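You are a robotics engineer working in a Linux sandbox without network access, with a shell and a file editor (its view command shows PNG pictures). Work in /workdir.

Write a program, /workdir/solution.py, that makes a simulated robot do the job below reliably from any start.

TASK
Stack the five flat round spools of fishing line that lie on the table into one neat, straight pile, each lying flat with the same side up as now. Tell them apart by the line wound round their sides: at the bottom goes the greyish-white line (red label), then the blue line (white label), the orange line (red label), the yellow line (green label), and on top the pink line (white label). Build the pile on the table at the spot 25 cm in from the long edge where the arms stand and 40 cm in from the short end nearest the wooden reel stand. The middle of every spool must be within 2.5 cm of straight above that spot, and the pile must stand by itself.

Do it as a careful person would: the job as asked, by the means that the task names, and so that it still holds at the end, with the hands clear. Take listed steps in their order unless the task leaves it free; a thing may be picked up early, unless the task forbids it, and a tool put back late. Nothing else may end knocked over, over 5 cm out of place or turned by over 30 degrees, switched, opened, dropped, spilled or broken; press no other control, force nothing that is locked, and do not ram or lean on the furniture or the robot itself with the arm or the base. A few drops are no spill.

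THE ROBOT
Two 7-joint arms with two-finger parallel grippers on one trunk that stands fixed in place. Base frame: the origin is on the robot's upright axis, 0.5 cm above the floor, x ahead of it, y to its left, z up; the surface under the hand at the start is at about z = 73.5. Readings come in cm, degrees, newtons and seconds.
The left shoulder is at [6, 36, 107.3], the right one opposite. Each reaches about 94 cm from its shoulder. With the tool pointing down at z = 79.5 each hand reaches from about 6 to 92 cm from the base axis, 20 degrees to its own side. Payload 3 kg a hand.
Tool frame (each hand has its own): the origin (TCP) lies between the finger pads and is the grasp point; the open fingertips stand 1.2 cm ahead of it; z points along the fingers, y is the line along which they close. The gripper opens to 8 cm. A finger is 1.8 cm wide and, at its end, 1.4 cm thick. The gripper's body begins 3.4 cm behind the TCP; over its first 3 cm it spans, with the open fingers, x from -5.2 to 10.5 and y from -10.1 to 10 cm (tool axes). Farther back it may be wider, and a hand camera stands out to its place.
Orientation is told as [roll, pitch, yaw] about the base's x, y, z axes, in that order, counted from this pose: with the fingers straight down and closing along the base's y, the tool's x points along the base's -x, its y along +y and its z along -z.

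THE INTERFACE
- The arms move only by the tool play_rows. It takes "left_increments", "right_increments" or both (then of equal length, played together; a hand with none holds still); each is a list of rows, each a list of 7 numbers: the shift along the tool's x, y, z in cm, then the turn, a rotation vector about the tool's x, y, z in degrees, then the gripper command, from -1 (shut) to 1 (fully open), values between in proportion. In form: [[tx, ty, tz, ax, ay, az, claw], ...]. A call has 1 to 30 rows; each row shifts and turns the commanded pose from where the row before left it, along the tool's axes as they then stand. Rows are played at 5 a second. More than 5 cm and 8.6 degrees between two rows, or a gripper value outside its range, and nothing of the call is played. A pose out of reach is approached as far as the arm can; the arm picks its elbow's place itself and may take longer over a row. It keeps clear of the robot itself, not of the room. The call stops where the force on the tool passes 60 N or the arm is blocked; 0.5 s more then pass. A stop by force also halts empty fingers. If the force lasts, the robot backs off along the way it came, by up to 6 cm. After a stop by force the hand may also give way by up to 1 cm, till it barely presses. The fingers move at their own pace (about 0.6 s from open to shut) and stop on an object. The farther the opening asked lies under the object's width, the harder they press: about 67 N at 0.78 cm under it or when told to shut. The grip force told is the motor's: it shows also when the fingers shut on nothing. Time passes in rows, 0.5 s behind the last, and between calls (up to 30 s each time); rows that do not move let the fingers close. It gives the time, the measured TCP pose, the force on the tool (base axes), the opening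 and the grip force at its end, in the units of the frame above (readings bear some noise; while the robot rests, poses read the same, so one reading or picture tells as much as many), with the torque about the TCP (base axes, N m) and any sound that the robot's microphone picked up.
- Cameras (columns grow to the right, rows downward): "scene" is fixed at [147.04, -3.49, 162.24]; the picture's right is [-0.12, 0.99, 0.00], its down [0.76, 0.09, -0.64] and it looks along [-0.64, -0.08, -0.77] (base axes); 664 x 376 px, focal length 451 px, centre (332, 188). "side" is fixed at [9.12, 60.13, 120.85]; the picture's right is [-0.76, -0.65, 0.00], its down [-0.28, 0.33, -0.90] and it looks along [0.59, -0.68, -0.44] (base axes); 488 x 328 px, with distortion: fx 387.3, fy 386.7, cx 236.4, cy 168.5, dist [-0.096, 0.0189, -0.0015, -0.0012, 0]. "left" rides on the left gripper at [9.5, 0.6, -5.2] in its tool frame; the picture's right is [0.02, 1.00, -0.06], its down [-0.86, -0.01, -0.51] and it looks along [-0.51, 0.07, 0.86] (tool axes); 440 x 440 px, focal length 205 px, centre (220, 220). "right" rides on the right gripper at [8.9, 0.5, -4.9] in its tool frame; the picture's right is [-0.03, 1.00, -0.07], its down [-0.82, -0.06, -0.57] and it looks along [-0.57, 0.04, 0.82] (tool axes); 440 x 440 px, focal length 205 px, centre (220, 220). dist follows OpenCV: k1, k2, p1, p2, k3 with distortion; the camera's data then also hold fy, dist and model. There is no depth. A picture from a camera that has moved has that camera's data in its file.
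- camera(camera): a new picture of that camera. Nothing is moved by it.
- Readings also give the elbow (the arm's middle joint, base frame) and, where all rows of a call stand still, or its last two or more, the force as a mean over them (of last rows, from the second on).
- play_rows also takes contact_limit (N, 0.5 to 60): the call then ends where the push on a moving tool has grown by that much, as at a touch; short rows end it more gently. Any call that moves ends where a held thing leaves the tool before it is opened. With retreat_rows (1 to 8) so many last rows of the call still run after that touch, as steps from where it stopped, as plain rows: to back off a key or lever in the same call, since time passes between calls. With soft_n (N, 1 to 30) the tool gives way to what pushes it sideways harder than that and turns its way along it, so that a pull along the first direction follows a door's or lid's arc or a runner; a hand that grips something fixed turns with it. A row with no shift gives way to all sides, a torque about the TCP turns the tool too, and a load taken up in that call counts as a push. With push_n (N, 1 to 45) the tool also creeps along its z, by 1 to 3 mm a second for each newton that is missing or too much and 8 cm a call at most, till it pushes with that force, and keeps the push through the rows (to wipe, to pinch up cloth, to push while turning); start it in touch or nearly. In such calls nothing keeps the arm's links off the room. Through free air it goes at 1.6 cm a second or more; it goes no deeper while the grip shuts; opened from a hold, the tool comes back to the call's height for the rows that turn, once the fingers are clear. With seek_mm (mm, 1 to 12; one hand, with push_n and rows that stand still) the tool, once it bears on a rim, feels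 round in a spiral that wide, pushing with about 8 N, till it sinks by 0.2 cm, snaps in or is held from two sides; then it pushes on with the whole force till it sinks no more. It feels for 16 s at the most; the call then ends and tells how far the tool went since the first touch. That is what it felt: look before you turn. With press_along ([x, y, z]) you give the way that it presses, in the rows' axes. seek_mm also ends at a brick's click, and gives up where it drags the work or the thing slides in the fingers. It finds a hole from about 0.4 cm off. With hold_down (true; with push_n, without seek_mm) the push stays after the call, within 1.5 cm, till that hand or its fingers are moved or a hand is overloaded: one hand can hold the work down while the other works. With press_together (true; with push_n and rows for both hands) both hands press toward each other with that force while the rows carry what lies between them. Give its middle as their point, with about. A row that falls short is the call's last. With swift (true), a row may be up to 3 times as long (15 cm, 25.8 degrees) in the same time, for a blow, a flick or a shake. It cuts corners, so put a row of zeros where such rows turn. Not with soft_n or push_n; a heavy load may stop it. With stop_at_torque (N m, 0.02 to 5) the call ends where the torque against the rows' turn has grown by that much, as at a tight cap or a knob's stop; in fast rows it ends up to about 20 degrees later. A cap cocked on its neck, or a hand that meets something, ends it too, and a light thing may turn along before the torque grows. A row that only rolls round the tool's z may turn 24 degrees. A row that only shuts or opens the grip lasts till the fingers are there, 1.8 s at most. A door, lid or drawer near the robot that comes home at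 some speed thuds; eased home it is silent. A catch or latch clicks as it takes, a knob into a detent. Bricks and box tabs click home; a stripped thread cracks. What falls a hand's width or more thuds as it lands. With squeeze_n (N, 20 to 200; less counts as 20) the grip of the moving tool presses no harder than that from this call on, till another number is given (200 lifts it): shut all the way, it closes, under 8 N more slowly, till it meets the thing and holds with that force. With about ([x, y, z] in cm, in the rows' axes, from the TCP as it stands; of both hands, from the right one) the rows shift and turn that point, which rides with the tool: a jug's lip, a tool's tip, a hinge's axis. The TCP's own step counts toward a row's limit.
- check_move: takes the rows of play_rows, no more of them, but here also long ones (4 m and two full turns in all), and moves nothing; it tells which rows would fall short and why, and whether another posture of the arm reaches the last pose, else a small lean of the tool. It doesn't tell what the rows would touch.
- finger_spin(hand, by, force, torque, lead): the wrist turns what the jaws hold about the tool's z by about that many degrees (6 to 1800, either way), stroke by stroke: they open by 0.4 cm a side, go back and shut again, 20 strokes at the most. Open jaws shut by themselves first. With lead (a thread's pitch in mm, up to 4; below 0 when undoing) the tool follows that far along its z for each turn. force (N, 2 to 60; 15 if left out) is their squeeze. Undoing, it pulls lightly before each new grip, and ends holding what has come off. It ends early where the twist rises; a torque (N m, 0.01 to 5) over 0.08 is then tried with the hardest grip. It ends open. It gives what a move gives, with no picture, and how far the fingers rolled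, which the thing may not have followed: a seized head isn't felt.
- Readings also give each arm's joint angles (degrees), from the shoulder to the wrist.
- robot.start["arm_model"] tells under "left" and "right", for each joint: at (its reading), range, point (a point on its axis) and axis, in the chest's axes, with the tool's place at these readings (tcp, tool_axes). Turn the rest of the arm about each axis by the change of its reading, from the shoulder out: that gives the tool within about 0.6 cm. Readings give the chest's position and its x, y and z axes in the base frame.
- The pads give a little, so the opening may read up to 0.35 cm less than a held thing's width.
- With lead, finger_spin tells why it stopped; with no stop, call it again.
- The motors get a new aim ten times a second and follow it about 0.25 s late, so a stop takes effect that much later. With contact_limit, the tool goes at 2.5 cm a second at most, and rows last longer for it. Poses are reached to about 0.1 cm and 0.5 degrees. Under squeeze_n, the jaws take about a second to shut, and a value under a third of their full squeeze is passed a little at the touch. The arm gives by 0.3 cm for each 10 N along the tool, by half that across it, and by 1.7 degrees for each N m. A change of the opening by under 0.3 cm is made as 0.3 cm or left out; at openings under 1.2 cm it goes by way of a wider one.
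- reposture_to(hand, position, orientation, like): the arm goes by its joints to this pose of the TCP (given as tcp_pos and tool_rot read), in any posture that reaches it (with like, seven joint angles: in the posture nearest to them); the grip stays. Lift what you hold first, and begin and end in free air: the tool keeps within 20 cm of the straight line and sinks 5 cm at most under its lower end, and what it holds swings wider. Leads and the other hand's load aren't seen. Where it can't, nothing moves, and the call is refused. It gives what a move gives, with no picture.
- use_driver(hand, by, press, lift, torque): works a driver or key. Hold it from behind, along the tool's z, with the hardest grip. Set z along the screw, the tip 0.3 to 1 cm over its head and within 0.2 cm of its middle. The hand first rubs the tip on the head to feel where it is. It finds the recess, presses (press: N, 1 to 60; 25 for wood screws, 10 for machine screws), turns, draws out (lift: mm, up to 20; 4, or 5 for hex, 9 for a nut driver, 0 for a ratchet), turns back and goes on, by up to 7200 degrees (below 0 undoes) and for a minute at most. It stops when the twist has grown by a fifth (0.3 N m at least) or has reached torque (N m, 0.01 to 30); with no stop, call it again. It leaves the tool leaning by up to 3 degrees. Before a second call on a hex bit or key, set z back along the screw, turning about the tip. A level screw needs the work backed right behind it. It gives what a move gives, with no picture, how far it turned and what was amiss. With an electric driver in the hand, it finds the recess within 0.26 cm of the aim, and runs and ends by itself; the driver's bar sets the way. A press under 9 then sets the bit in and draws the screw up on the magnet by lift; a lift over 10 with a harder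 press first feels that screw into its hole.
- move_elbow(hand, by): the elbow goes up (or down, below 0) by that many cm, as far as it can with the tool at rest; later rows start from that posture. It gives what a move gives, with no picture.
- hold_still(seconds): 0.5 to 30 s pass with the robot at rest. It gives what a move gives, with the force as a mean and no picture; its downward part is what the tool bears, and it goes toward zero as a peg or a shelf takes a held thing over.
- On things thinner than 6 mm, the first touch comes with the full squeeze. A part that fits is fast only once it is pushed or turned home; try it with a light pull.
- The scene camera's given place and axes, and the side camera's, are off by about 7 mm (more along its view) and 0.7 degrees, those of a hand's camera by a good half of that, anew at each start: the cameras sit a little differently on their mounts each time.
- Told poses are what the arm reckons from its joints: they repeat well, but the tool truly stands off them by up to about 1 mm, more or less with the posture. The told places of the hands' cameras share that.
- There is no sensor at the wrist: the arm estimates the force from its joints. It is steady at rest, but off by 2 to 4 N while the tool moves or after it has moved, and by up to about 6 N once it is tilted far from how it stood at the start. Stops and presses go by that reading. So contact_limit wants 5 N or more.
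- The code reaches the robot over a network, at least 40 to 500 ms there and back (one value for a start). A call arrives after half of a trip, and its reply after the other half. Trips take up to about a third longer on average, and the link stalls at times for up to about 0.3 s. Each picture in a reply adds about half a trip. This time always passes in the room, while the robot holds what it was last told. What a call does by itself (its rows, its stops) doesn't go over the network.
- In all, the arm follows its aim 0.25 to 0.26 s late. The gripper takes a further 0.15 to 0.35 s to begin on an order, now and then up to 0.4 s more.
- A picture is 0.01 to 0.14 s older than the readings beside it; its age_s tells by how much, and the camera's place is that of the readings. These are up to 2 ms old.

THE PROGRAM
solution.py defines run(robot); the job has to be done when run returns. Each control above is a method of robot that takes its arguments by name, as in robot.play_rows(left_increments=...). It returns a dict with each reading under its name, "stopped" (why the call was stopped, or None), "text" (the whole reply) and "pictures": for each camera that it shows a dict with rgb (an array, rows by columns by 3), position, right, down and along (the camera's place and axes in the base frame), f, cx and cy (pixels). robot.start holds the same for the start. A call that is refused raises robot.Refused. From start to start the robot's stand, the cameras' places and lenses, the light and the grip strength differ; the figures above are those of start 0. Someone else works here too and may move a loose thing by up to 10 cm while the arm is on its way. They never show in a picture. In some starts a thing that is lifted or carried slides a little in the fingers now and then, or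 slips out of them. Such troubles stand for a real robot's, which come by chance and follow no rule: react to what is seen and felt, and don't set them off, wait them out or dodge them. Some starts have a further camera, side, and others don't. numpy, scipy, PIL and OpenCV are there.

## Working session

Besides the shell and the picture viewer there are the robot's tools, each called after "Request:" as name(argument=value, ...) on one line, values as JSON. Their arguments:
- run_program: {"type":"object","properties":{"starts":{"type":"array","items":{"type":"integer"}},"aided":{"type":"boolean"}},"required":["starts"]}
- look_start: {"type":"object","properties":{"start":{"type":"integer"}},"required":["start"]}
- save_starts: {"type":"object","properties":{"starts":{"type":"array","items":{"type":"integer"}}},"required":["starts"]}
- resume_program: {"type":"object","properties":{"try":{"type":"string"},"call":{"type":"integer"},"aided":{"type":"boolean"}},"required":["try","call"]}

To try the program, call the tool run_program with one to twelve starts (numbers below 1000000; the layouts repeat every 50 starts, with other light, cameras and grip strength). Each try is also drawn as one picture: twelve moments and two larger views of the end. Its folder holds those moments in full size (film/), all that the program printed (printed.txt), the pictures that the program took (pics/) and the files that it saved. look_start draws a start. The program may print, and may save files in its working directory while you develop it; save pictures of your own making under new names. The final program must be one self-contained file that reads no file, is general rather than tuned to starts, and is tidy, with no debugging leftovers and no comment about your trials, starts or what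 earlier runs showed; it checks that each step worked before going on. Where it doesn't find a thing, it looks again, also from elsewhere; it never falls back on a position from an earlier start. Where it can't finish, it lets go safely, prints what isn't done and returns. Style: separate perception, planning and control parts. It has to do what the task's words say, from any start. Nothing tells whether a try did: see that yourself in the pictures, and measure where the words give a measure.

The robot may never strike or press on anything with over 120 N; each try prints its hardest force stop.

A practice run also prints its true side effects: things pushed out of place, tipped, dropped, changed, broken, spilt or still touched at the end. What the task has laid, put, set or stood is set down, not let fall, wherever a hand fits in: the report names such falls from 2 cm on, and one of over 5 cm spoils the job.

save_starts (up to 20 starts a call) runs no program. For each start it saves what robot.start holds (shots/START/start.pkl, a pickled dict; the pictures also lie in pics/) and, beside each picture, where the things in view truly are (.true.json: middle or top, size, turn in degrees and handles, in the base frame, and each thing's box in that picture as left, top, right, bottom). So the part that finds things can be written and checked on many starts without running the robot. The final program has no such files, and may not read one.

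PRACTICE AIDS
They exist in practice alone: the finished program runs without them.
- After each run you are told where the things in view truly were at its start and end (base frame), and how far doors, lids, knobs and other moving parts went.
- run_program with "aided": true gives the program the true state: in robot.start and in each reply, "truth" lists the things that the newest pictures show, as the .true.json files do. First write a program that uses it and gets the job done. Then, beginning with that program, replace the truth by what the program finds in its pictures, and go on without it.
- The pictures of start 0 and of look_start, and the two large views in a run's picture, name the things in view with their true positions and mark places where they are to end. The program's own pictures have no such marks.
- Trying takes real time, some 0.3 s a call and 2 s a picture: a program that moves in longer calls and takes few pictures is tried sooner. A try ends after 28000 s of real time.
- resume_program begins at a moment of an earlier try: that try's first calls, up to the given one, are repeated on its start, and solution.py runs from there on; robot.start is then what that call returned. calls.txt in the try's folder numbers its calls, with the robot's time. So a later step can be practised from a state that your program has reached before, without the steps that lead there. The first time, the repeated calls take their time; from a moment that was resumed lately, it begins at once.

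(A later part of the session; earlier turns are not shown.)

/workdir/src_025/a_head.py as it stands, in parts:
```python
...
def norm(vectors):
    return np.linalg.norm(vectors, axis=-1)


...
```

Request:
run_program(starts=[129,9,58,134], aided=true)

```text
start 129: the program ran to its end; ended at 9414 s after 3568 calls; force stops 7, the hardest at 84 N; side effects: the hand isn't clear of stock line; picture: runs/029_start129/film.png
truly, at the start (base frame, cm): mono line spool middle [61.4, 15.6, 75.5], turned -74.0 degrees; right table end top [83.0, -1.3, 74.3], turned -88.0 degrees; mono line spool middle [61.8, 30.0, 75.5], turned -71.0 degrees; mono line spool middle [72.7, 19.9, 75.5], turned -83.0 degrees; braid line spool middle [60.2, -17.0, 75.5], turned -69.0 degrees; mono line spool middle [73.0, -18.0, 75.5], turned -87.0 degrees; take-up spool middle [73.4, 55.6, 82.7], turned -18.0 degrees; motor shaft middle [74.8, 60.0, 82.7], turned to -0.0 degrees (shut 0.0, open 360.0); tackle box latch middle [82.2, -20.5, 77.5], turned to -0.0 degrees (shut 0.0, open 80.0); lid middle [90.0, 16.0, 95.3], turned -109.0 degrees; line guide middle [82.1, 59.3, 84.5], slid to 0.0 (shut -5.0, open 3.6); small sinker middle [85.4, -12.4, 75.4], turned 6.0 degrees; water bottle middle [90.0, 16.0, 85.0], turned -109.0 degrees; big sinker middle [83.3, -0.7, 75.2], turned -91.0 degrees; big sinker middle [82.0, 3.1, 75.2], turned -85.0 degrees; small sinker middle [89.1, -12.4, 75.4], turned 0.0 degrees
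truly, at the end (base frame, cm): mono line spool middle [68.3, 0.2, 75.5], turned -105.0 degrees; right table end top [83.0, -1.3, 74.3], turned -88.0 degrees; mono line spool middle [68.0, 0.3, 77.9], turned -76.0 degrees; mono line spool middle [69.4, -3.1, 80.3], turned -154.0 degrees; braid line spool middle [68.0, 0.4, 82.7], turned -168.0 degrees; mono line spool middle [65.7, -33.3, 75.5], turned -40.0 degrees; big sinker middle [83.3, -0.7, 75.2], turned -91.0 degrees; small sinker middle [85.4, -12.4, 75.4], turned 6.0 degrees; big sinker middle [86.2, 2.5, 75.2], turned -97.0 degrees; tackle box latch middle [82.2, -20.5, 77.5], turned to -0.0 degrees (shut 0.0, open 80.0); small sinker middle [89.1, -12.4, 75.4], turned 0.0 degrees; water bottle middle [90.9, 17.4, 85.0], turned -102.0 degrees; small sinker middle [92.9, -12.4, 75.4], turned 6.0 degrees; lid middle [90.9, 17.4, 95.3], turned -102.0 degrees; tackle box lid middle [91.3, -20.3, 78.7], turned to -0.0 degrees (shut 0.0, open 115.0); tackle box middle [91.4, -20.5, 76.3], turned -90.0 degrees
truly, parts that move: motor shaft turns from 0 (shut) to 360 (open) degrees: -0 at the start, -0 to -0 on the way, -0 at the end; tackle box latch turns from 0 (shut) to 80 (open) degrees: -0 at the start, -0 to -0 on the way, -0 at the end; line guide slides from -50 (shut) to 36 (open) mm: 0 at the start, 0 to 0 on the way, 0 at the end; tackle box lid turns from 0 (shut) to 115 (open) degrees: -0 at the start, -0 to -0 on the way, -0 at the end; spool axle turns from 0 (shut) to 360 (open) degrees: 0 at the start, 0 to 0 on the way, 0 at the end; counter wheel turns from 0 (shut) to 360 (open) degrees: -0 at the start, -0 to -0 on the way, -0 at the end; reset button slides from 0 (shut) to 3 (open) mm: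 -0 at the start, -0 to -0 on the way, -0 at the end; shoe lock screw turns from 0 (shut) to 180 (open) degrees: 0 at the start, 0 to 0 on the way, 0 at the end
Looking again: the fingers did not meet the surface
10 A release rel yaw 6.0 3
30 A release rel yaw 10.0 4
77 B clasp rel yaw -9.0 3
82 A clasp rel yaw -3.0 3
91 B clasp rel yaw -11.0 3
94 A touch rel yaw -1.0 3
109 B clasp rel yaw 4.0 3
155 B clasp rel yaw -8.0 3
171 B lift rel yaw -13.0 4
215 B lift rel yaw 7.0 3
224 A lift rel yaw 2.0 4
226 A touch rel yaw 5.0 3
233 B lift rel yaw 0.0 2
248 A clasp rel yaw 7.0 3
257 B lift rel yaw 2.0 3
268 A clasp rel yaw -1.0 4
274 A release rel yaw -2.0 4
285 B clasp rel yaw -4.0 3
313 B clasp rel yaw -8.0 3
316 A touch rel yaw 1.0 4
332 A clasp rel yaw 36.0 3
Looking again: the arms cannot carry the blue spool that way
334 A clasp rel yaw 1.0 4
336 A release rel yaw 1.0 4
337 B release rel yaw 10.0 3
343 B clasp rel yaw 1.0 4
344 A touch rel yaw 12.0 4
370 A touch rel yaw 13.0 3
378 A clasp rel yaw 2.0 4
cycles 400 events 28

start 9: the program ran to its end; ended at 4119 s after 1796 calls; force stops 1, the hardest at 60 N; side effects: float was pushed out of place; line was dropped, not set down; picture: runs/029_start9/film.png
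truly, at the start (base frame, cm): mono line spool middle [63.5, 5.7, 74.9], turned -85.0 degrees; right table end top [82.5, -12.3, 73.8], turned -93.0 degrees; mono line spool middle [63.3, 19.3, 74.9], turned -94.0 degrees; mono line spool middle [74.9, 9.3, 74.9], turned -84.0 degrees; braid line spool middle [57.3, -25.8, 74.9], turned -112.0 degrees; mono line spool middle [70.6, -27.6, 74.9], turned -88.0 degrees; lid middle [52.3, -42.1, 94.7], turned 141.0 degrees; water bottle middle [52.3, -42.1, 84.4], turned 141.0 degrees; lid middle [78.6, 32.6, 89.1], turned 169.0 degrees; penetrating oil can middle [78.6, 32.6, 81.9], turned 169.0 degrees; tackle box latch middle [79.7, -32.5, 76.8], turned to -0.0 degrees (shut 0.0, open 80.0); fishing float middle [82.1, -42.7, 75.6], turned -100.0 degrees; take-up spool middle [78.0, 45.2, 82.1], turned -23.0 degrees; small sinker middle [84.1, -25.3, 74.8], turned -3.0 degrees; tackle box lid middle [88.5, -33.9, 78.0], turned to -0.0 degrees (shut 0.0, open 115.0); fishing float middle [87.1, -41.2, 75.6], turned -100.0 degrees
truly, at the end (base frame, cm): mono line spool middle [74.1, -9.7, 74.9], turned -103.0 degrees; right table end top [82.5, -12.3, 73.8], turned -93.0 degrees; mono line spool middle [79.0, -11.0, 77.3], turned -141.0 degrees; mono line spool middle [96.5, -17.6, 74.9], turned 29.0 degrees; braid line spool middle [65.4, -11.7, 76.1], turned 85.0 degrees; mono line spool middle [71.0, -29.4, 74.9], turned -84.0 degrees; lid middle [52.3, -42.1, 94.7], turned 141.0 degrees; water bottle middle [52.3, -42.1, 84.4], turned 141.0 degrees
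truly, parts that move: tackle box latch turns from 0 (shut) to 80 (open) degrees: -0 at the start, -0 to -0 on the way, -0 at the end; tackle box lid turns from 0 (shut) to 115 (open) degrees: -0 at the start, -0 to -0 on the way, -0 at the end; line guide slides from -50 (shut) to 36 (open) mm: 0 at the start, 0 to 0 on the way, 0 at the end; spool axle turns from 0 (shut) to 360 (open) degrees: 0 at the start, 0 to 0 on the way, 0 at the end; motor shaft turns from 0 (shut) to 360 (open) degrees: -0 at the start, -0 to -0 on the way, -0 at the end; counter wheel turns from 0 (shut) to 360 (open) degrees: -0 at the start, -0 to -0 on the way, -0 at the end; counter shoe slides from 0 (shut) to 40 (open) mm: 0 at the start, 0 to 0 on the way, 0 at the end; shoe lock screw turns from 0 (shut) to 180 (open) degrees: 0 at the start, 0 to 0 on the way, 0 at the end
8 A release rel yaw -2.0 4
128 A release rel yaw 3.0 2
129 B lift rel yaw -116.0 3
190 A release rel yaw -8.0 4
Looking again: the yellow spool was not between the hands
194 A touch rel yaw -12.0 4
208 A touch rel yaw 2.0 2
213 B clasp rel yaw 1.0 4
214 A touch rel yaw -4.0 1
Looking again: not every spool can be seen lying flat
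Looking again: not every spool can be seen lying flat
Looking again: not every spool can be seen lying flat
Looking again: not every spool can be seen lying flat
Looking again: not every spool can be seen lying flat
Looking again: not every spool can be seen lying flat
Looking again: not every spool can be seen lying flat
Looking again: not every spool can be seen lying flat
Looking again: not every spool can be seen lying flat
Looking again: not every spool can be seen lying flat
gave up not on the pile: pink (not every spool can be seen lying flat)
cycles 214 events 8

start 58: the program ran to its end; ended at 3447 s after 1361 calls; force stops 2, the hardest at 60 N; side effects: line tipped; picture: runs/029_start58/film.png
truly, at the start (base frame, cm): mono line spool middle [57.3, 18.7, 75.2], turned -91.0 degrees; right table end top [79.8, 3.4, 74.0], turned -83.0 degrees; mono line spool middle [56.7, 32.8, 75.2], turned -86.0 degrees; mono line spool middle [68.1, 23.8, 75.2], turned -83.0 degrees; braid line spool middle [58.7, -15.7, 75.2], turned -103.0 degrees; mono line spool middle [72.6, -13.7, 75.2], turned -80.0 degrees; lid middle [67.5, 44.3, 88.9], turned -78.0 degrees; penetrating oil can middle [67.5, 44.3, 81.9], turned -78.0 degrees; take-up spool middle [65.9, 59.4, 82.4], turned -13.0 degrees; tackle box latch middle [81.8, -16.0, 77.0], turned to -0.0 degrees (shut 0.0, open 80.0); big sinker middle [78.6, 7.9, 74.9], turned -80.0 degrees; line guide middle [74.3, 63.8, 84.2], slid to 0.0 (shut -5.0, open 3.6); small sinker middle [84.0, -7.8, 75.0], turned 13.0 degrees; big sinker middle [80.1, 4.1, 74.9], turned -86.0 degrees; fishing float middle [86.9, -24.9, 75.9], turned -83.0 degrees; tackle box lid middle [90.4, -14.8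, 78.2], turned to -0.0 degrees (shut 0.0, open 115.0)
truly, at the end (base frame, cm): mono line spool middle [64.7, 3.1, 75.2], turned -114.0 degrees; right table end top [79.8, 3.4, 74.0], turned -83.0 degrees; mono line spool middle [64.9, 3.5, 77.6], turned -74.0 degrees; mono line spool middle [55.9, -16.4, 75.2], turned -62.0 degrees; braid line spool middle [63.5, 10.5, 77.9], turned -108.0 degrees; mono line spool middle [70.2, -26.9, 75.2], turned -81.0 degrees; lid middle [67.5, 44.3, 88.9], turned -78.0 degrees; penetrating oil can middle [67.5, 44.3, 81.9], turned -78.0 degrees; tackle box latch middle [81.8, -16.0, 77.0], turned to -0.0 degrees (shut 0.0, open 80.0)
truly, parts that move: tackle box latch turns from 0 (shut) to 80 (open) degrees: -0 at the start, -0 to -0 on the way, -0 at the end; line guide slides from -50 (shut) to 36 (open) mm: 0 at the start, 0 to 0 on the way, 0 at the end; tackle box lid turns from 0 (shut) to 115 (open) degrees: -0 at the start, -0 to -0 on the way, -0 at the end; counter wheel turns from 0 (shut) to 360 (open) degrees: -0 at the start, -0 to -0 on the way, -0 at the end; spool axle turns from 0 (shut) to 360 (open) degrees: 0 at the start, 0 to 0 on the way, 0 at the end; reset button slides from 0 (shut) to 3 (open) mm: -0 at the start, -0 to -0 on the way, -0 at the end; motor shaft turns from 0 (shut) to 360 (open) degrees: -0 at the start, -0 to -0 on the way, -0 at the end; shoe lock screw turns from 0 (shut) to 180 (open) degrees: 0 at the start, 0 to 0 on the way, 0 at the end
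1 B clasp rel yaw -64.0 4
21 B lift rel yaw -13.0 3
Looking again: the yellow spool was not between the hands
36 A clasp rel yaw -4.0 4
38 A clasp rel yaw 1.0 4
45 B clasp rel yaw -19.0 4
48 A clasp rel yaw 10.0 4
59 B lift rel yaw 9.0 4
80 A release rel yaw -5.0 4
97 B lift rel yaw -9.0 4
102 A release rel yaw 4.0 4
140 A release rel yaw -5.0 3
Looking again: not every spool can be seen lying flat
Looking again: not every spool can be seen lying flat
Looking again: there is no room to get at the orange spool
Looking again: there is no room to get at the orange spool
Looking again: there is no room to get at the orange spool
Looking again: there is no room to get at the orange spool
Looking again: there is no room to get at the orange spool
Looking again: there is no room to get at the orange spool
Looking again: there is no room to get at the orange spool
Looking again: there is no room to get at the orange spool
gave up not on the pile: orange, yellow, pink (there is no room to get at the orange spool)
cycles 140 events 11

start 134: the program ran to its end; ended at 645 s after 326 calls; force stops 1, the hardest at 63 N; side effects: line tipped; big sinker was pushed out of place; picture: runs/029_start134/film.png
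truly, at the start (base frame, cm): mono line spool middle [63.1, 14.3, 75.6], turned -92.0 degrees; right table end top [83.7, -3.0, 74.4], turned -90.0 degrees; mono line spool middle [63.2, 29.0, 75.6], turned -108.0 degrees; mono line spool middle [75.0, 18.3, 75.6], turned -88.0 degrees; braid line spool middle [59.6, -20.4, 75.6], turned -78.0 degrees; mono line spool middle [73.1, -19.4, 75.6], turned -72.0 degrees; lid middle [63.0, 51.1, 95.4], turned -110.0 degrees; lid middle [80.7, 40.0, 89.5], turned 141.0 degrees; water bottle middle [63.0, 51.1, 85.0], turned -110.0 degrees; penetrating oil can middle [80.7, 40.0, 82.4], turned 141.0 degrees; tackle box latch middle [80.2, -21.1, 77.4], turned to -0.0 degrees (shut 0.0, open 80.0); small sinker middle [84.3, -13.9, 75.4], turned -1.0 degrees; take-up spool middle [76.6, 54.3, 82.8], turned -20.0 degrees; fishing float middle [82.9, -31.0, 76.2], turned -98.0 degrees; big sinker middle [83.0, 1.6, 75.2], turned -87.0 degrees; tackle box lid middle [88.8, -22.2, 78.5], turned to -0.0 degrees (shut 0.0, open 115.0)
truly, at the end (base frame, cm): mono line spool middle [68.6, -0.7, 75.6], turned -128.0 degrees; right table end top [83.7, -3.0, 74.4], turned -90.0 degrees; mono line spool middle [68.6, -1.0, 78.0], turned -131.0 degrees; mono line spool middle [77.3, -2.9, 75.6], turned -91.0 degrees; braid line spool middle [66.9, 0.0, 80.4], turned -94.0 degrees; mono line spool middle [73.1, -19.4, 75.6], turned -72.0 degrees; big sinker middle [83.0, 1.6, 75.2], turned -87.0 degrees; tackle box latch middle [80.2, -21.1, 77.4], turned to -0.0 degrees (shut 0.0, open 80.0); small sinker middle [84.3, -13.9, 75.4], turned -1.0 degrees; small sinker middle [87.8, -14.3, 75.4], turned -7.0 degrees; tackle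 box lid middle [88.8, -22.2, 78.5], turned to -0.0 degrees (shut 0.0, open 115.0); small sinker middle [91.5, -14.9, 75.4], turned -1.0 degrees; tackle box middle [88.9, -22.3, 76.3], turned -98.0 degrees; big sinker middle [94.2, -2.6, 75.2], turned -140.0 degrees; fishing float middle [95.8, -6.7, 75.9], turned -104.0 degrees; fishing float middle [82.9, -31.0, 76.2], turned -98.0 degrees
truly, parts that move: tackle box latch turns from 0 (shut) to 80 (open) degrees: -0 at the start, -0 to -0 on the way, -0 at the end; tackle box lid turns from 0 (shut) to 115 (open) degrees: -0 at the start, -0 to -0 on the way, -0 at the end; line guide slides from -50 (shut) to 36 (open) mm: 0 at the start, 0 to 0 on the way, 0 at the end; spool axle turns from 0 (shut) to 360 (open) degrees: 0 at the start, 0 to 0 on the way, 0 at the end; motor shaft turns from 0 (shut) to 360 (open) degrees: -0 at the start, -0 to -0 on the way, -0 at the end; counter wheel turns from 0 (shut) to 360 (open) degrees: -0 at the start, -0 to -0 on the way, -0 at the end; counter shoe slides from 0 (shut) to 40 (open) mm: 0 at the start, 0 to 0 on the way, 0 at the end
11 B release rel yaw -8.0 3
Looking again: the yellow spool has moved
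Looking again: the yellow spool has moved
Looking again: the yellow spool has moved
Looking again: the yellow spool has moved
Looking again: the yellow spool has moved
Looking again: the yellow spool has moved
Looking again: the yellow spool has moved
Looking again: the yellow spool has moved
Looking again: the yellow spool has moved
Looking again: the yellow spool has moved
gave up not on the pile: orange, yellow, pink (the yellow spool has moved)
cycles 11 events 1
```

```bash
cd /workdir
python3 - <<'E'
import glob,numpy as np
np.set_printoptions(precision=2,suppress=True,linewidth=200)
for f in sorted(glob.glob('/workdir/runs/029_*/cycles.txt')):
    L=[l.strip().split(';') for l in open(f)]
    B=np.array([eval(l[3]) for l in L if l[1]=='B' and l[2]=='None']); E=np.array([eval(l[4]) for l in L if l[1]=='B' and l[2]=='None'])
    print(f[-25:],len(B),'gap',np.unique((B[:,3,2]-E[:,3,2]).round(1),return_counts=True),'tilt',np.unique(B[:,3,4],return_counts=True),'shift on release',np.percentile(np.linalg.norm(B[:,3,:2]-E[:,3,:2],axis=1),[50,90,100]))
    for l in L:
        if l[2]=='lift' or l[1:3]==['B','release']: print('  ',l[:3],np.array(eval(l[3]))[1:].tolist())
E
```

```text
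s/029_start129/cycles.txt 188 gap (array([0. , 0.1, 0.2, 0.3, 0.4, 0.5]), array([  3,   4, 143,  36,   1,   1])) tilt (array([0., 1., 2., 3.]), array([72, 93, 22,  1])) shift on release [0.22 0.3  0.41]
   ['171', 'B', 'lift'] [[68.2, 0.0, 77.9, -75.0, 0.0], [67.5, -1.1, 80.3, 100.0, 0.0], [68.0, 0.4, 83.0, 104.0, 1.0]]
   ['215', 'B', 'lift'] [[68.3, 0.0, 77.9, -75.0, 0.0], [67.9, 0.2, 83.3, 107.0, 2.0]]
   ['224', 'A', 'lift'] [[68.2, 0.0, 77.9, -74.0, 0.0], [67.7, -0.9, 80.3, 125.0, 0.0], [68.0, 0.2, 83.5, 111.0, 1.0]]
   ['233', 'B', 'lift'] [[68.2, 0.0, 77.9, -74.0, 0.0], [68.1, 0.2, 82.7, -73.0, 6.0]]
   ['257', 'B', 'lift'] [[68.2, 0.0, 77.9, -74.0, 0.0], [68.0, 0.2, 84.4, -165.0, 9.0]]
   ['337', 'B', 'release'] [[68.0, 0.3, 77.9, -75.0, 0.0], [72.2, 0.0, 80.3, 94.0, 0.0], [68.1, 0.3, 82.9, 104.0, 1.0]]
s/029_start134/cycles.txt 5 gap (array([0.1, 0.2, 1.2]), array([1, 3, 1])) tilt (array([ 1.,  2., 16.]), array([3, 1, 1])) shift on release [0.22 0.37 0.41]
   ['11', 'B', 'release'] [[68.2, -0.9, 78.0, -131.0, 0.0], [68.5, -1.1, 80.4, -97.0, 0.0], [68.8, -0.5, 83.0, -105.0, 0.0]]
ns/029_start58/cycles.txt 65 gap (array([0.1, 0.2]), array([20, 45])) tilt (array([0., 1., 2.]), array([23, 35,  7])) shift on release [0.2  0.3  0.32]
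   ['21', 'B', 'lift'] [[64.4, 2.3, 77.6, -74.0, 0.0], [65.8, 3.4, 80.0, -46.0, 0.0]]
   ['59', 'B', 'lift'] [[64.3, 5.1, 77.6, -66.0, 0.0], [64.5, 5.0, 80.0, -80.0, 0.0], [64.3, 3.4, 84.8, -83.0, 23.0]]
   ['97', 'B', 'lift'] [[64.7, 4.1, 77.6, -70.0, 0.0], [66.8, 5.0, 80.0, -89.0, 0.0], [64.6, 3.5, 83.3, -103.0, 10.0]]
uns/029_start9/cycles.txt 105 gap (array([0.1, 0.2, 0.3, 0.4]), array([29, 68,  7,  1])) tilt (array([ 0.,  1.,  2.,  3.,  4., 21., 22., 23., 24.]), array([11, 18, 24, 21, 11,  1, 12,  5,  2])) shift on release [0.3  1.42 1.57]
   ['129', 'B', 'lift'] [[68.0, -8.9, 77.3, -104.0, 0.0], [67.7, -9.5, 82.6, -50.0, 6.0]]
```

```bash
cd /workdir && wc -l src/*.py && cat src/a_head.py src/d_control.py && cat exp_ej2.py && cat build.sh
```

```text
   62 src/a_head.py
  368 src/b_see.py
   42 src/b_shim.py
  266 src/c_plan.py
  306 src/d_control.py
   64 src/z_debug.py
 1108 total
"""Stack five spools of fishing line on a spot measured from the table's edges.

A spool is wider than a gripper opens, so both hands clasp it from opposite
sides, each with its two fingertips. Where two hands have no room, one hand
first slides the spool into the open by a light press on its top.

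Units are cm, degrees and newtons. A hand's pose is (x, y, height over the
table, yaw, lean); yaw is the way its camera faces.
"""
from collections import namedtuple
from contextlib import suppress
from itertools import product

import cv2
import numpy as np
from scipy import ndimage
from scipy.optimize import least_squares, linear_sum_assignment
from scipy.spatial.transform import Rotation

ORDER = ("greyish-white", "blue", "orange", "yellow", "pink")
FROM_LONG_EDGE, FROM_SHORT_END = 25.0, 40.0

# Rough sizes to begin with; heights and the clasp's width are settled by touch.
RADIUS, ROUGH_THICKNESS, ROUGH_TABLE_Z = 4.5, 2.4, 74.0

SIDE = {"left": 1, "right": -1}
AREA = (np.array([20.0, -75.0]), np.array([110.0, 85.0]))   # corners of the mapped area


class Setback(Exception):
    """A step did not work; the scene has to be looked at again."""


def heading(angle):
    return np.stack([np.cos(np.radians(angle)), np.sin(np.radians(angle))], axis=-1)


def bearing(vectors):
    return np.degrees(np.arctan2(vectors[..., 1], vectors[..., 0]))


def norm(vectors):
    return np.linalg.norm(vectors, axis=-1)


def unit(vectors):
    return vectors / norm(vectors)[..., None]


def grid(low, high, step):
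    return np.stack(np.meshgrid(*map(np.arange, low, high, (step, step)), indexing="ij"), axis=-1)


def lifted(xy, z):
    return np.insert(xy, 2, z, axis=-1)


def tool_axes(roll, pitch, yaw):
    turn = Rotation.from_euler("xyz", [roll, pitch, yaw], degrees=True)
    return turn.as_matrix() @ np.diag([-1.0, 1.0, -1.0])


# ------------------------------------------------------------------- control

ROW_TURN = 8.0
GUARD_FORCE, TOUCH_FORCE = 12.0, 6.0
CLASP_FORCE, HELD_FORCE = 13.0, 4.0
TIGHTEST_GAP = -1.5     # the arms give a little, so the fingertips aim inside the rim
HOVER = 11.0            # of the TCP over a spool's top, for a close look
SURVEY_HEIGHT = 39.0
# Viewpoints of the left hand as (x, y, yaw); the right hand mirrors them.
VIEWPOINTS = ((62, 20, -90), (72, 16, -170), (73, 36, -130), (60, 48, -90), (42, 46, -20), (42, 16, 0))
PARKING = (42, 52, 0)
EASY_POSTURE, SHOULDER_DRIFT = [0, 0, 0, 120, 0, 55, 0], 35.0
MAX_SETBACKS = 10


def mirrored(x, y, yaw):
    return {hand: np.array([x, side * y, SURVEY_HEIGHT, side * yaw, 0.0])
            for hand, side in SIDE.items()}


class Hands:
    """Moves the hands through poses and keeps track of what they were last told."""

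    def __init__(self, robot):
        self.robot = robot
        self.state = robot.start
        self.table_z = ROUGH_TABLE_Z
        self.told = {hand: self.measured(hand) for hand in SIDE}
        self.gap, self.idle_squeeze = OPEN_GAP, 0.0

    def measured(self, hand):
        return np.array(self.state[f"{hand}_tcp_pos"]), tool_axes(*self.state[f"{hand}_tool_rot"])

    def pose(self, hand):
        (x, y, z), axes = self.told[hand]
        yaw = bearing(-axes[:, 0])
        middle = -45 * SIDE[hand]       # of the wrist's range
        yaw = (yaw - middle + 180) % 360 - 180 + middle
        return np.array([x, y, z - self.table_z, yaw, np.degrees(np.arcsin(-axes[2, 0]))])

    def row(self, hand, pose):
        position, axes = self.told[hand]
        self.told[hand] = pose[:3] + [0, 0, self.table_z], tool_axes(0, -pose[4], pose[3])
        shift = axes.T @ (self.told[hand][0] - position)
        turn = Rotation.from_matrix(axes.T @ self.told[hand][1]).as_rotvec(degrees=True)
        return [*shift.tolist(), *turn.tolist(), OPENING / 4 - 1]

    def rows(self, waypoints):
        return {f"{hand}_increments": [self.row(hand, poses[hand]) for poses in waypoints]
                for hand in waypoints[0]}

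    def can_follow(self, waypoints):
        told = dict(self.told)
        answer = self.robot.check_move(**self.rows(waypoints))
        self.told = told
        return "fall short" not in answer["text"]

    def follow(self, waypoints, **options):
        """Plays one row for each waypoint; tells whether the hands got to the last."""
        for first in range(0, len(waypoints), 30):
            try:
                self.state = self.robot.play_rows(**self.rows(waypoints[first:first + 30]), **options)
                stopped = self.state["stopped"]
            except self.robot.Refused:
                stopped = True
            if stopped or any(norm(self.measured(hand)[0] - self.told[hand][0]) > 1.5
                              for hand in waypoints[0]):
                self.told.update({hand: self.measured(hand) for hand in waypoints[0]})
                return False
        return True

    def try_move(self, targets, step=4.0, **options):
        starts = {hand: self.pose(hand) for hand in targets}
        ways = {hand: targets[hand] - starts[hand] for hand in targets}
        count = int(max(max(norm(way[:3]) / step, norm(way[3:]) / ROW_TURN)
                        for way in ways.values())) + 1
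        return self.follow([{hand: starts[hand] + ways[hand] * (i + 1) / count for hand in targets}
                            for i in range(count)], **options)

    def move(self, targets, step=4.0, **options):
        if not self.try_move(targets, step, **options):
            raise Setback("a hand was held up on its way")

    def lower(self, targets, step=2.0):
        self.move(targets, step, contact_limit=GUARD_FORCE)

    def rise(self):
        """Takes the hands straight up to where they pass over everything."""
        low = {hand: self.pose(hand) for hand in SIDE if self.pose(hand)[2] < TRAVEL_HEIGHT - 1}
        if low:
            self.move(at_height(low, TRAVEL_HEIGHT), 3.0)

    def travel(self, targets):
        """Goes up, across and, feeling for anything in the way, down."""
        self.rise()
        if all(pose[2] >= TRAVEL_HEIGHT for pose in targets.values()):
            self.move(targets)
        else:
            self.move({**mirrored(*PARKING), **at_height(targets, TRAVEL_HEIGHT)})
            self.lower(targets)

    def unwind(self):
        """Turns back a shoulder that has drifted round; the hands must be high up."""
        for hand in SIDE:
            if abs(self.state[f"{hand}_joint angles"][0]) > SHOULDER_DRIFT:
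                with suppress(self.robot.Refused):
                    self.state = self.robot.reposture_to(
                        hand=hand, position=self.state[f"{hand}_tcp_pos"],
                        orientation=self.state[f"{hand}_tool_rot"], like=EASY_POSTURE)
                self.told[hand] = self.measured(hand)

    def touch(self, hand, expected, doubt):
        """Lowers the fingertips onto a surface and gives its height."""
        here = {hand: self.pose(hand)}
        drop = tip_drop(here[hand][4])
        self.lower(at_height(here, expected + drop + doubt))
        if self.try_move(at_height(here, expected + drop - doubt), 0.1, contact_limit=TOUCH_FORCE):
            raise Setback("the fingers did not meet the surface")
        return self.pose(hand)[2] - drop

    def middle(self):
        """The clasping hands' middle as (x, y, height, axis)."""
        return (self.pose("left") + self.pose("right"))[:4] / 2

    def squeeze(self):
        """The force with which the clasping hands are pushed apart."""
        apart = np.subtract(self.state["left_force"], self.state["right_force"])
        return apart[:2] @ heading(self.middle()[3] + 90) / 2 - self.idle_squeeze

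    def close_in(self, centre, height, axis):
        """Brings the hands together till they hold something; tells whether they do."""
        self.idle_squeeze += self.squeeze()
        for gap in np.linspace(-0.5, TIGHTEST_GAP, 6):
            self.gap = gap
            self.try_move(clasp(centre, height, axis, gap), 0.21)
            if self.squeeze() > CLASP_FORCE:
                return True
        return False

    def bear(self, centre, height, axis, step, **options):
        """Moves the clasping hands as one; tells whether they arrived."""
        start, end = self.middle(), np.array([*centre, height, axis])
        count = int(max(norm((end - start)[:3]) / step, abs(axis - start[3]) / 3)) + 2
        return self.follow([clasp(at[:2], at[2], at[3], self.gap)
                            for at in np.linspace(start, end, count)[1:]], **options)

    def put_back(self, route):
        for stop in reversed(route):
            self.bear(*stop, 0.6)

    def let_go(self):
        poses = {hand: self.pose(hand) for hand in SIDE}
        for pose in poses.values():
            pose[:2] -= (OPEN_GAP - self.gap) * heading(pose[3])
        self.try_move(poses, 0.3)


def at_height(poses, height):
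    return {hand: np.array([*pose[:2], height, *pose[3:]]) for hand, pose in poses.items()}


class Job:
    """Looks, plans and acts, one checked step at a time."""

    def __init__(self, robot):
        self.robot = robot
        self.hands = Hands(robot)
        self.scene = None
        self.planners = []
        self.touched = False
        self.failed_clasps = []

    def look(self, hands=tuple(SIDE)):
        return [View(hand, self.robot.camera(camera=hand)["pictures"][hand], self.hands.measured(hand)[1])
                for hand in hands]

    def survey(self, offset):
        """Finds the table, the spools and whatever else stands about."""
        views = []
        for x, y, yaw in VIEWPOINTS:
            self.hands.travel(mirrored(x - offset, y + offset, yaw))
            views += self.look()
        self.scene = scene = self.scene or Scene(views)
        self.hands.table_z = scene.table_z
        if not scene.update(views):
            raise Setback("not every spool can be seen lying flat")
        maps = map_heights(views, scene.table_z, scene.table, scene.centres)
        self.planners = [Planner(scene.table, heights) for heights in maps]

    def review(self):
        """Looks down on the pile and the loose spools; tells whether all were seen."""
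        x, y = self.scene.table.goal
        poses = mirrored(x - 8, 18, -30)
        self.hands.travel({hand: pose + [0, y, 0, 0, 0] for hand, pose in poses.items()})
        return self.scene.update(self.look())

    def approach(self, index, poses_over):
        """Hovers over a spool until a close look finds it right under the hands."""
        self.hands.travel(poses_over(self.scene.centres[index]))
        if self.scene.close_look(index, self.look(tuple(poses_over(self.scene.centres[index])))) > 1.2:
            raise Setback(f"the {ORDER[index]} spool has moved")
        return self.scene.centres[index].copy()

    def press(self, index, hand, yaw, lean=0, offset=0):
        """Sets one hand's fingertips on top of a spool and gives the top's height."""
        top = self.scene.thickness
        hover = top + HOVER + 4
        centre = self.approach(index, lambda xy: {hand: fingers_on(xy + offset, hover, yaw, lean)})
        self.hands.lower({hand: fingers_on(centre + offset, top + 4, yaw, lean)})
        return self.hands.touch(hand, top, 0.7 if self.touched else 1.5)

    def feel_heights(self):
        """Touches a spool's top and the bare table."""
        index, hand, yaw, bare = self.planners[0].touches(self.scene.others(None))
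        top = self.press(index, hand, yaw, 0)
        self.hands.travel({hand: fingers_on(bare, 4.0, yaw, 0)})
        table = self.hands.touch(hand, top - ROUGH_THICKNESS, 1.0)
        if abs(top - table - ROUGH_THICKNESS) > 0.5:
            raise Setback("the heights felt do not fit a spool")
        self.scene.settle_heights(table, top)
        self.hands.table_z = self.scene.table_z
        self.touched = True

    def slide(self, index, slide):
        """Draws a spool over the table under one hand's fingertips."""
        top = self.press(index, slide.hand, slide.yaw, slide.lean, slide.offset)
        end = fingers_on(slide.to + slide.offset, top - 0.2, slide.yaw, slide.lean)
        self.hands.move(at_height({slide.hand: self.hands.pose(slide.hand)}, end[2]))
        self.hands.move({slide.hand: end}, 1.0, contact_limit=20)
        self.scene.centres[index] = slide.to

    def carry(self, index, carry):
        """Clasps a spool between both hands, carries it over and sets it down."""
        hands, scene, name = self.hands, self.scene, ORDER[index]
        axis, goal = carry.pick_axis, carry.to
        hover = scene.top(index) + HOVER
        centre = self.approach(index, lambda xy: clasp(xy, hover, axis, OPEN_GAP))
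        low = scene.top(index) - scene.thickness + CLASP_HEIGHT
        high = carry.height + CLASP_HEIGHT
        down = carry.level * scene.thickness + CLASP_HEIGHT
        route = [(centre, low, axis), (centre, high, axis),
                 (goal, high, carry.place_axis), (goal, down + 0.7, carry.place_axis)]
        self.failed_clasps.append((centre, axis))
        if not hands.can_follow([clasp(*stop, TIGHTEST_GAP) for stop in route]):
            raise Setback(f"the arms cannot carry the {name} spool that way")
        hands.lower(clasp(centre, low + 2.5, axis, OPEN_GAP))
        hands.lower(clasp(centre, low, axis, OPEN_GAP), 0.2)
        try:
            if not hands.close_in(*route[0]):
                raise Setback(f"the {name} spool was not between the hands")
            for leg, step in enumerate((1.0, 1.2, 0.4)):
                arrived = hands.bear(*route[leg + 1], step)
                if hands.squeeze() < HELD_FORCE:
                    raise Setback(f"the {name} spool slipped out")
                if not arrived:
                    hands.put_back(route[:leg + 1])
                    raise Setback(f"the {name} spool was held up and put back")
            if hands.bear(goal, down - 0.9, carry.place_axis, 0.1, contact_limit=TOUCH_FORCE):
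                hands.put_back(route)
                raise Setback(f"the {name} spool met nothing to rest on")
        finally:
            hands.let_go()
        self.failed_clasps.pop()
        scene.centres[index], scene.levels[index] = goal, carry.level

    def step(self):
        """Does the next thing that brings the lowest missing spool nearer to its place."""
        index, move = next_move(self.planners, self.scene, self.failed_clasps)
        if isinstance(move, Carry):
            self.carry(index, move)
        else:
            self.slide(index, move)

    def work(self):
        """Builds the pile; gives what is left undone, or None."""
        setbacks, trouble = 0, "it took too many moves"
        for _ in range(40):
            try:
                if not self.planners or not self.review():
                    self.survey(2.0 * (setbacks % 3))
                if self.scene.stacked() == len(ORDER):
                    return None
                self.hands.unwind()
                if self.touched:
                    self.step()
                else:
                    self.feel_heights()
            except Setback as setback:
                print("Looking again:", setback)
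                setbacks, trouble = setbacks + 1, setback
                if setbacks == MAX_SETBACKS:
                    break
                if setbacks % 2 == 0:
                    self.planners = []
        done = self.scene.stacked() if self.scene else 0
        return f"not on the pile: {', '.join(ORDER[done:])} ({trouble})"


def run(robot):
    job = Job(robot)
    undone = job.work()
    if undone:
        job.hands.try_move(at_height({hand: job.hands.pose(hand) for hand in SIDE}, SURVEY_HEIGHT))
        print("Not finished;", undone)
    else:
        print("All five spools are stacked on the spot.")

class Done(Exception): pass
_next_move=next_move
def next_move(planners,scene,avoid):
    if scene.stacked()>=4: raise Done()
    return _next_move(planners,scene,avoid)
def run(robot):
    rng=np.random.default_rng(2); job=Job(robot); h=job.hands; f=open('cycles.txt','w')
    def build():
        try: print('gave up',job.work()); return False
        except Done: return True
    def pile():
        P=sorted([[*t['centre'],t['yaw'],t['tilt']] for t in h.state.get('truth') or [] if 'line spool' in t['name'] and min(t['size'])<3 and norm(t['centre'][:2]-g)<5],key=lambda p:p[2])
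        return np.array(P)
    def bad(last):
        now=pile(); return len(now)!=4 or np.abs(now[:3,:3]-last[:3,:3]).max()>0.45 or '60 N' in (h.state['stopped'] or '')
    n=0; events=0
    while n<400 and build():
        g=job.scene.table.goal; down=3*job.scene.thickness+CLASP_HEIGHT; c=job.scene.centres[3]; a=0; h.gap=-0.9
        h.travel(clasp(c,down,0,OPEN_GAP))
        while n<400:
            n+=1; last=pile(); mode='AB'[n%2]; ev=None
            if len(last)!=4: print('pile?',last); return
            turn=np.clip((rng.uniform(-15,15)-(last[3,3]-last[2,3])+180)%360-180,-30,30)
            h.try_move(clasp(c,down,-turn/2,OPEN_GAP))
            h.try_move(clasp(c,down,-turn/2,h.gap),0.3)
            if bad(last): ev='clasp'
            c2=g+rng.uniform(-.15,.15,2)
            if not ev:
                h.follow([clasp(c,down+z,-turn/2,h.gap) for z in (.35,.7)]+[clasp(c+(c2-c)*u,down+.7,turn*(u-.5),h.gap) for u in np.linspace(0,1,10)]+[clasp(c2,down+z,turn/2,h.gap) for z in (.6,.5,.4,.3,.25) if mode=='B'])
                if bad(last): ev='lift'
            c=c2; mid=pile()
            if not ev and mode=='A':
                h.bear(c,down-0.9,turn/2,0.1,contact_limit=6)
                if bad(last): ev='touch'
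            h.let_go()
            if not ev and bad(last): ev='release'
            print(n,mode,ev,mid.tolist(),pile().tolist(),sep=';',file=f,flush=True)
            if ev:
                events+=1; print(n,mode,ev,'rel yaw',mid[-1,3]-last[2,3],len(pile())); break
    print('cycles',n,'events',events)
#!/bin/bash
# build.sh shim|debug|final
cd /workdir/src
case $1 in
 shim) cat a_head.py b_shim.py c_plan.py d_control.py z_debug.py;;
 debug) cat a_head.py b_see.py c_plan.py d_control.py z_debug.py;;
 final) cat a_head.py b_see.py c_plan.py d_control.py;;
esac > /workdir/solution.py
python3 -m py_compile /workdir/solution.py
```

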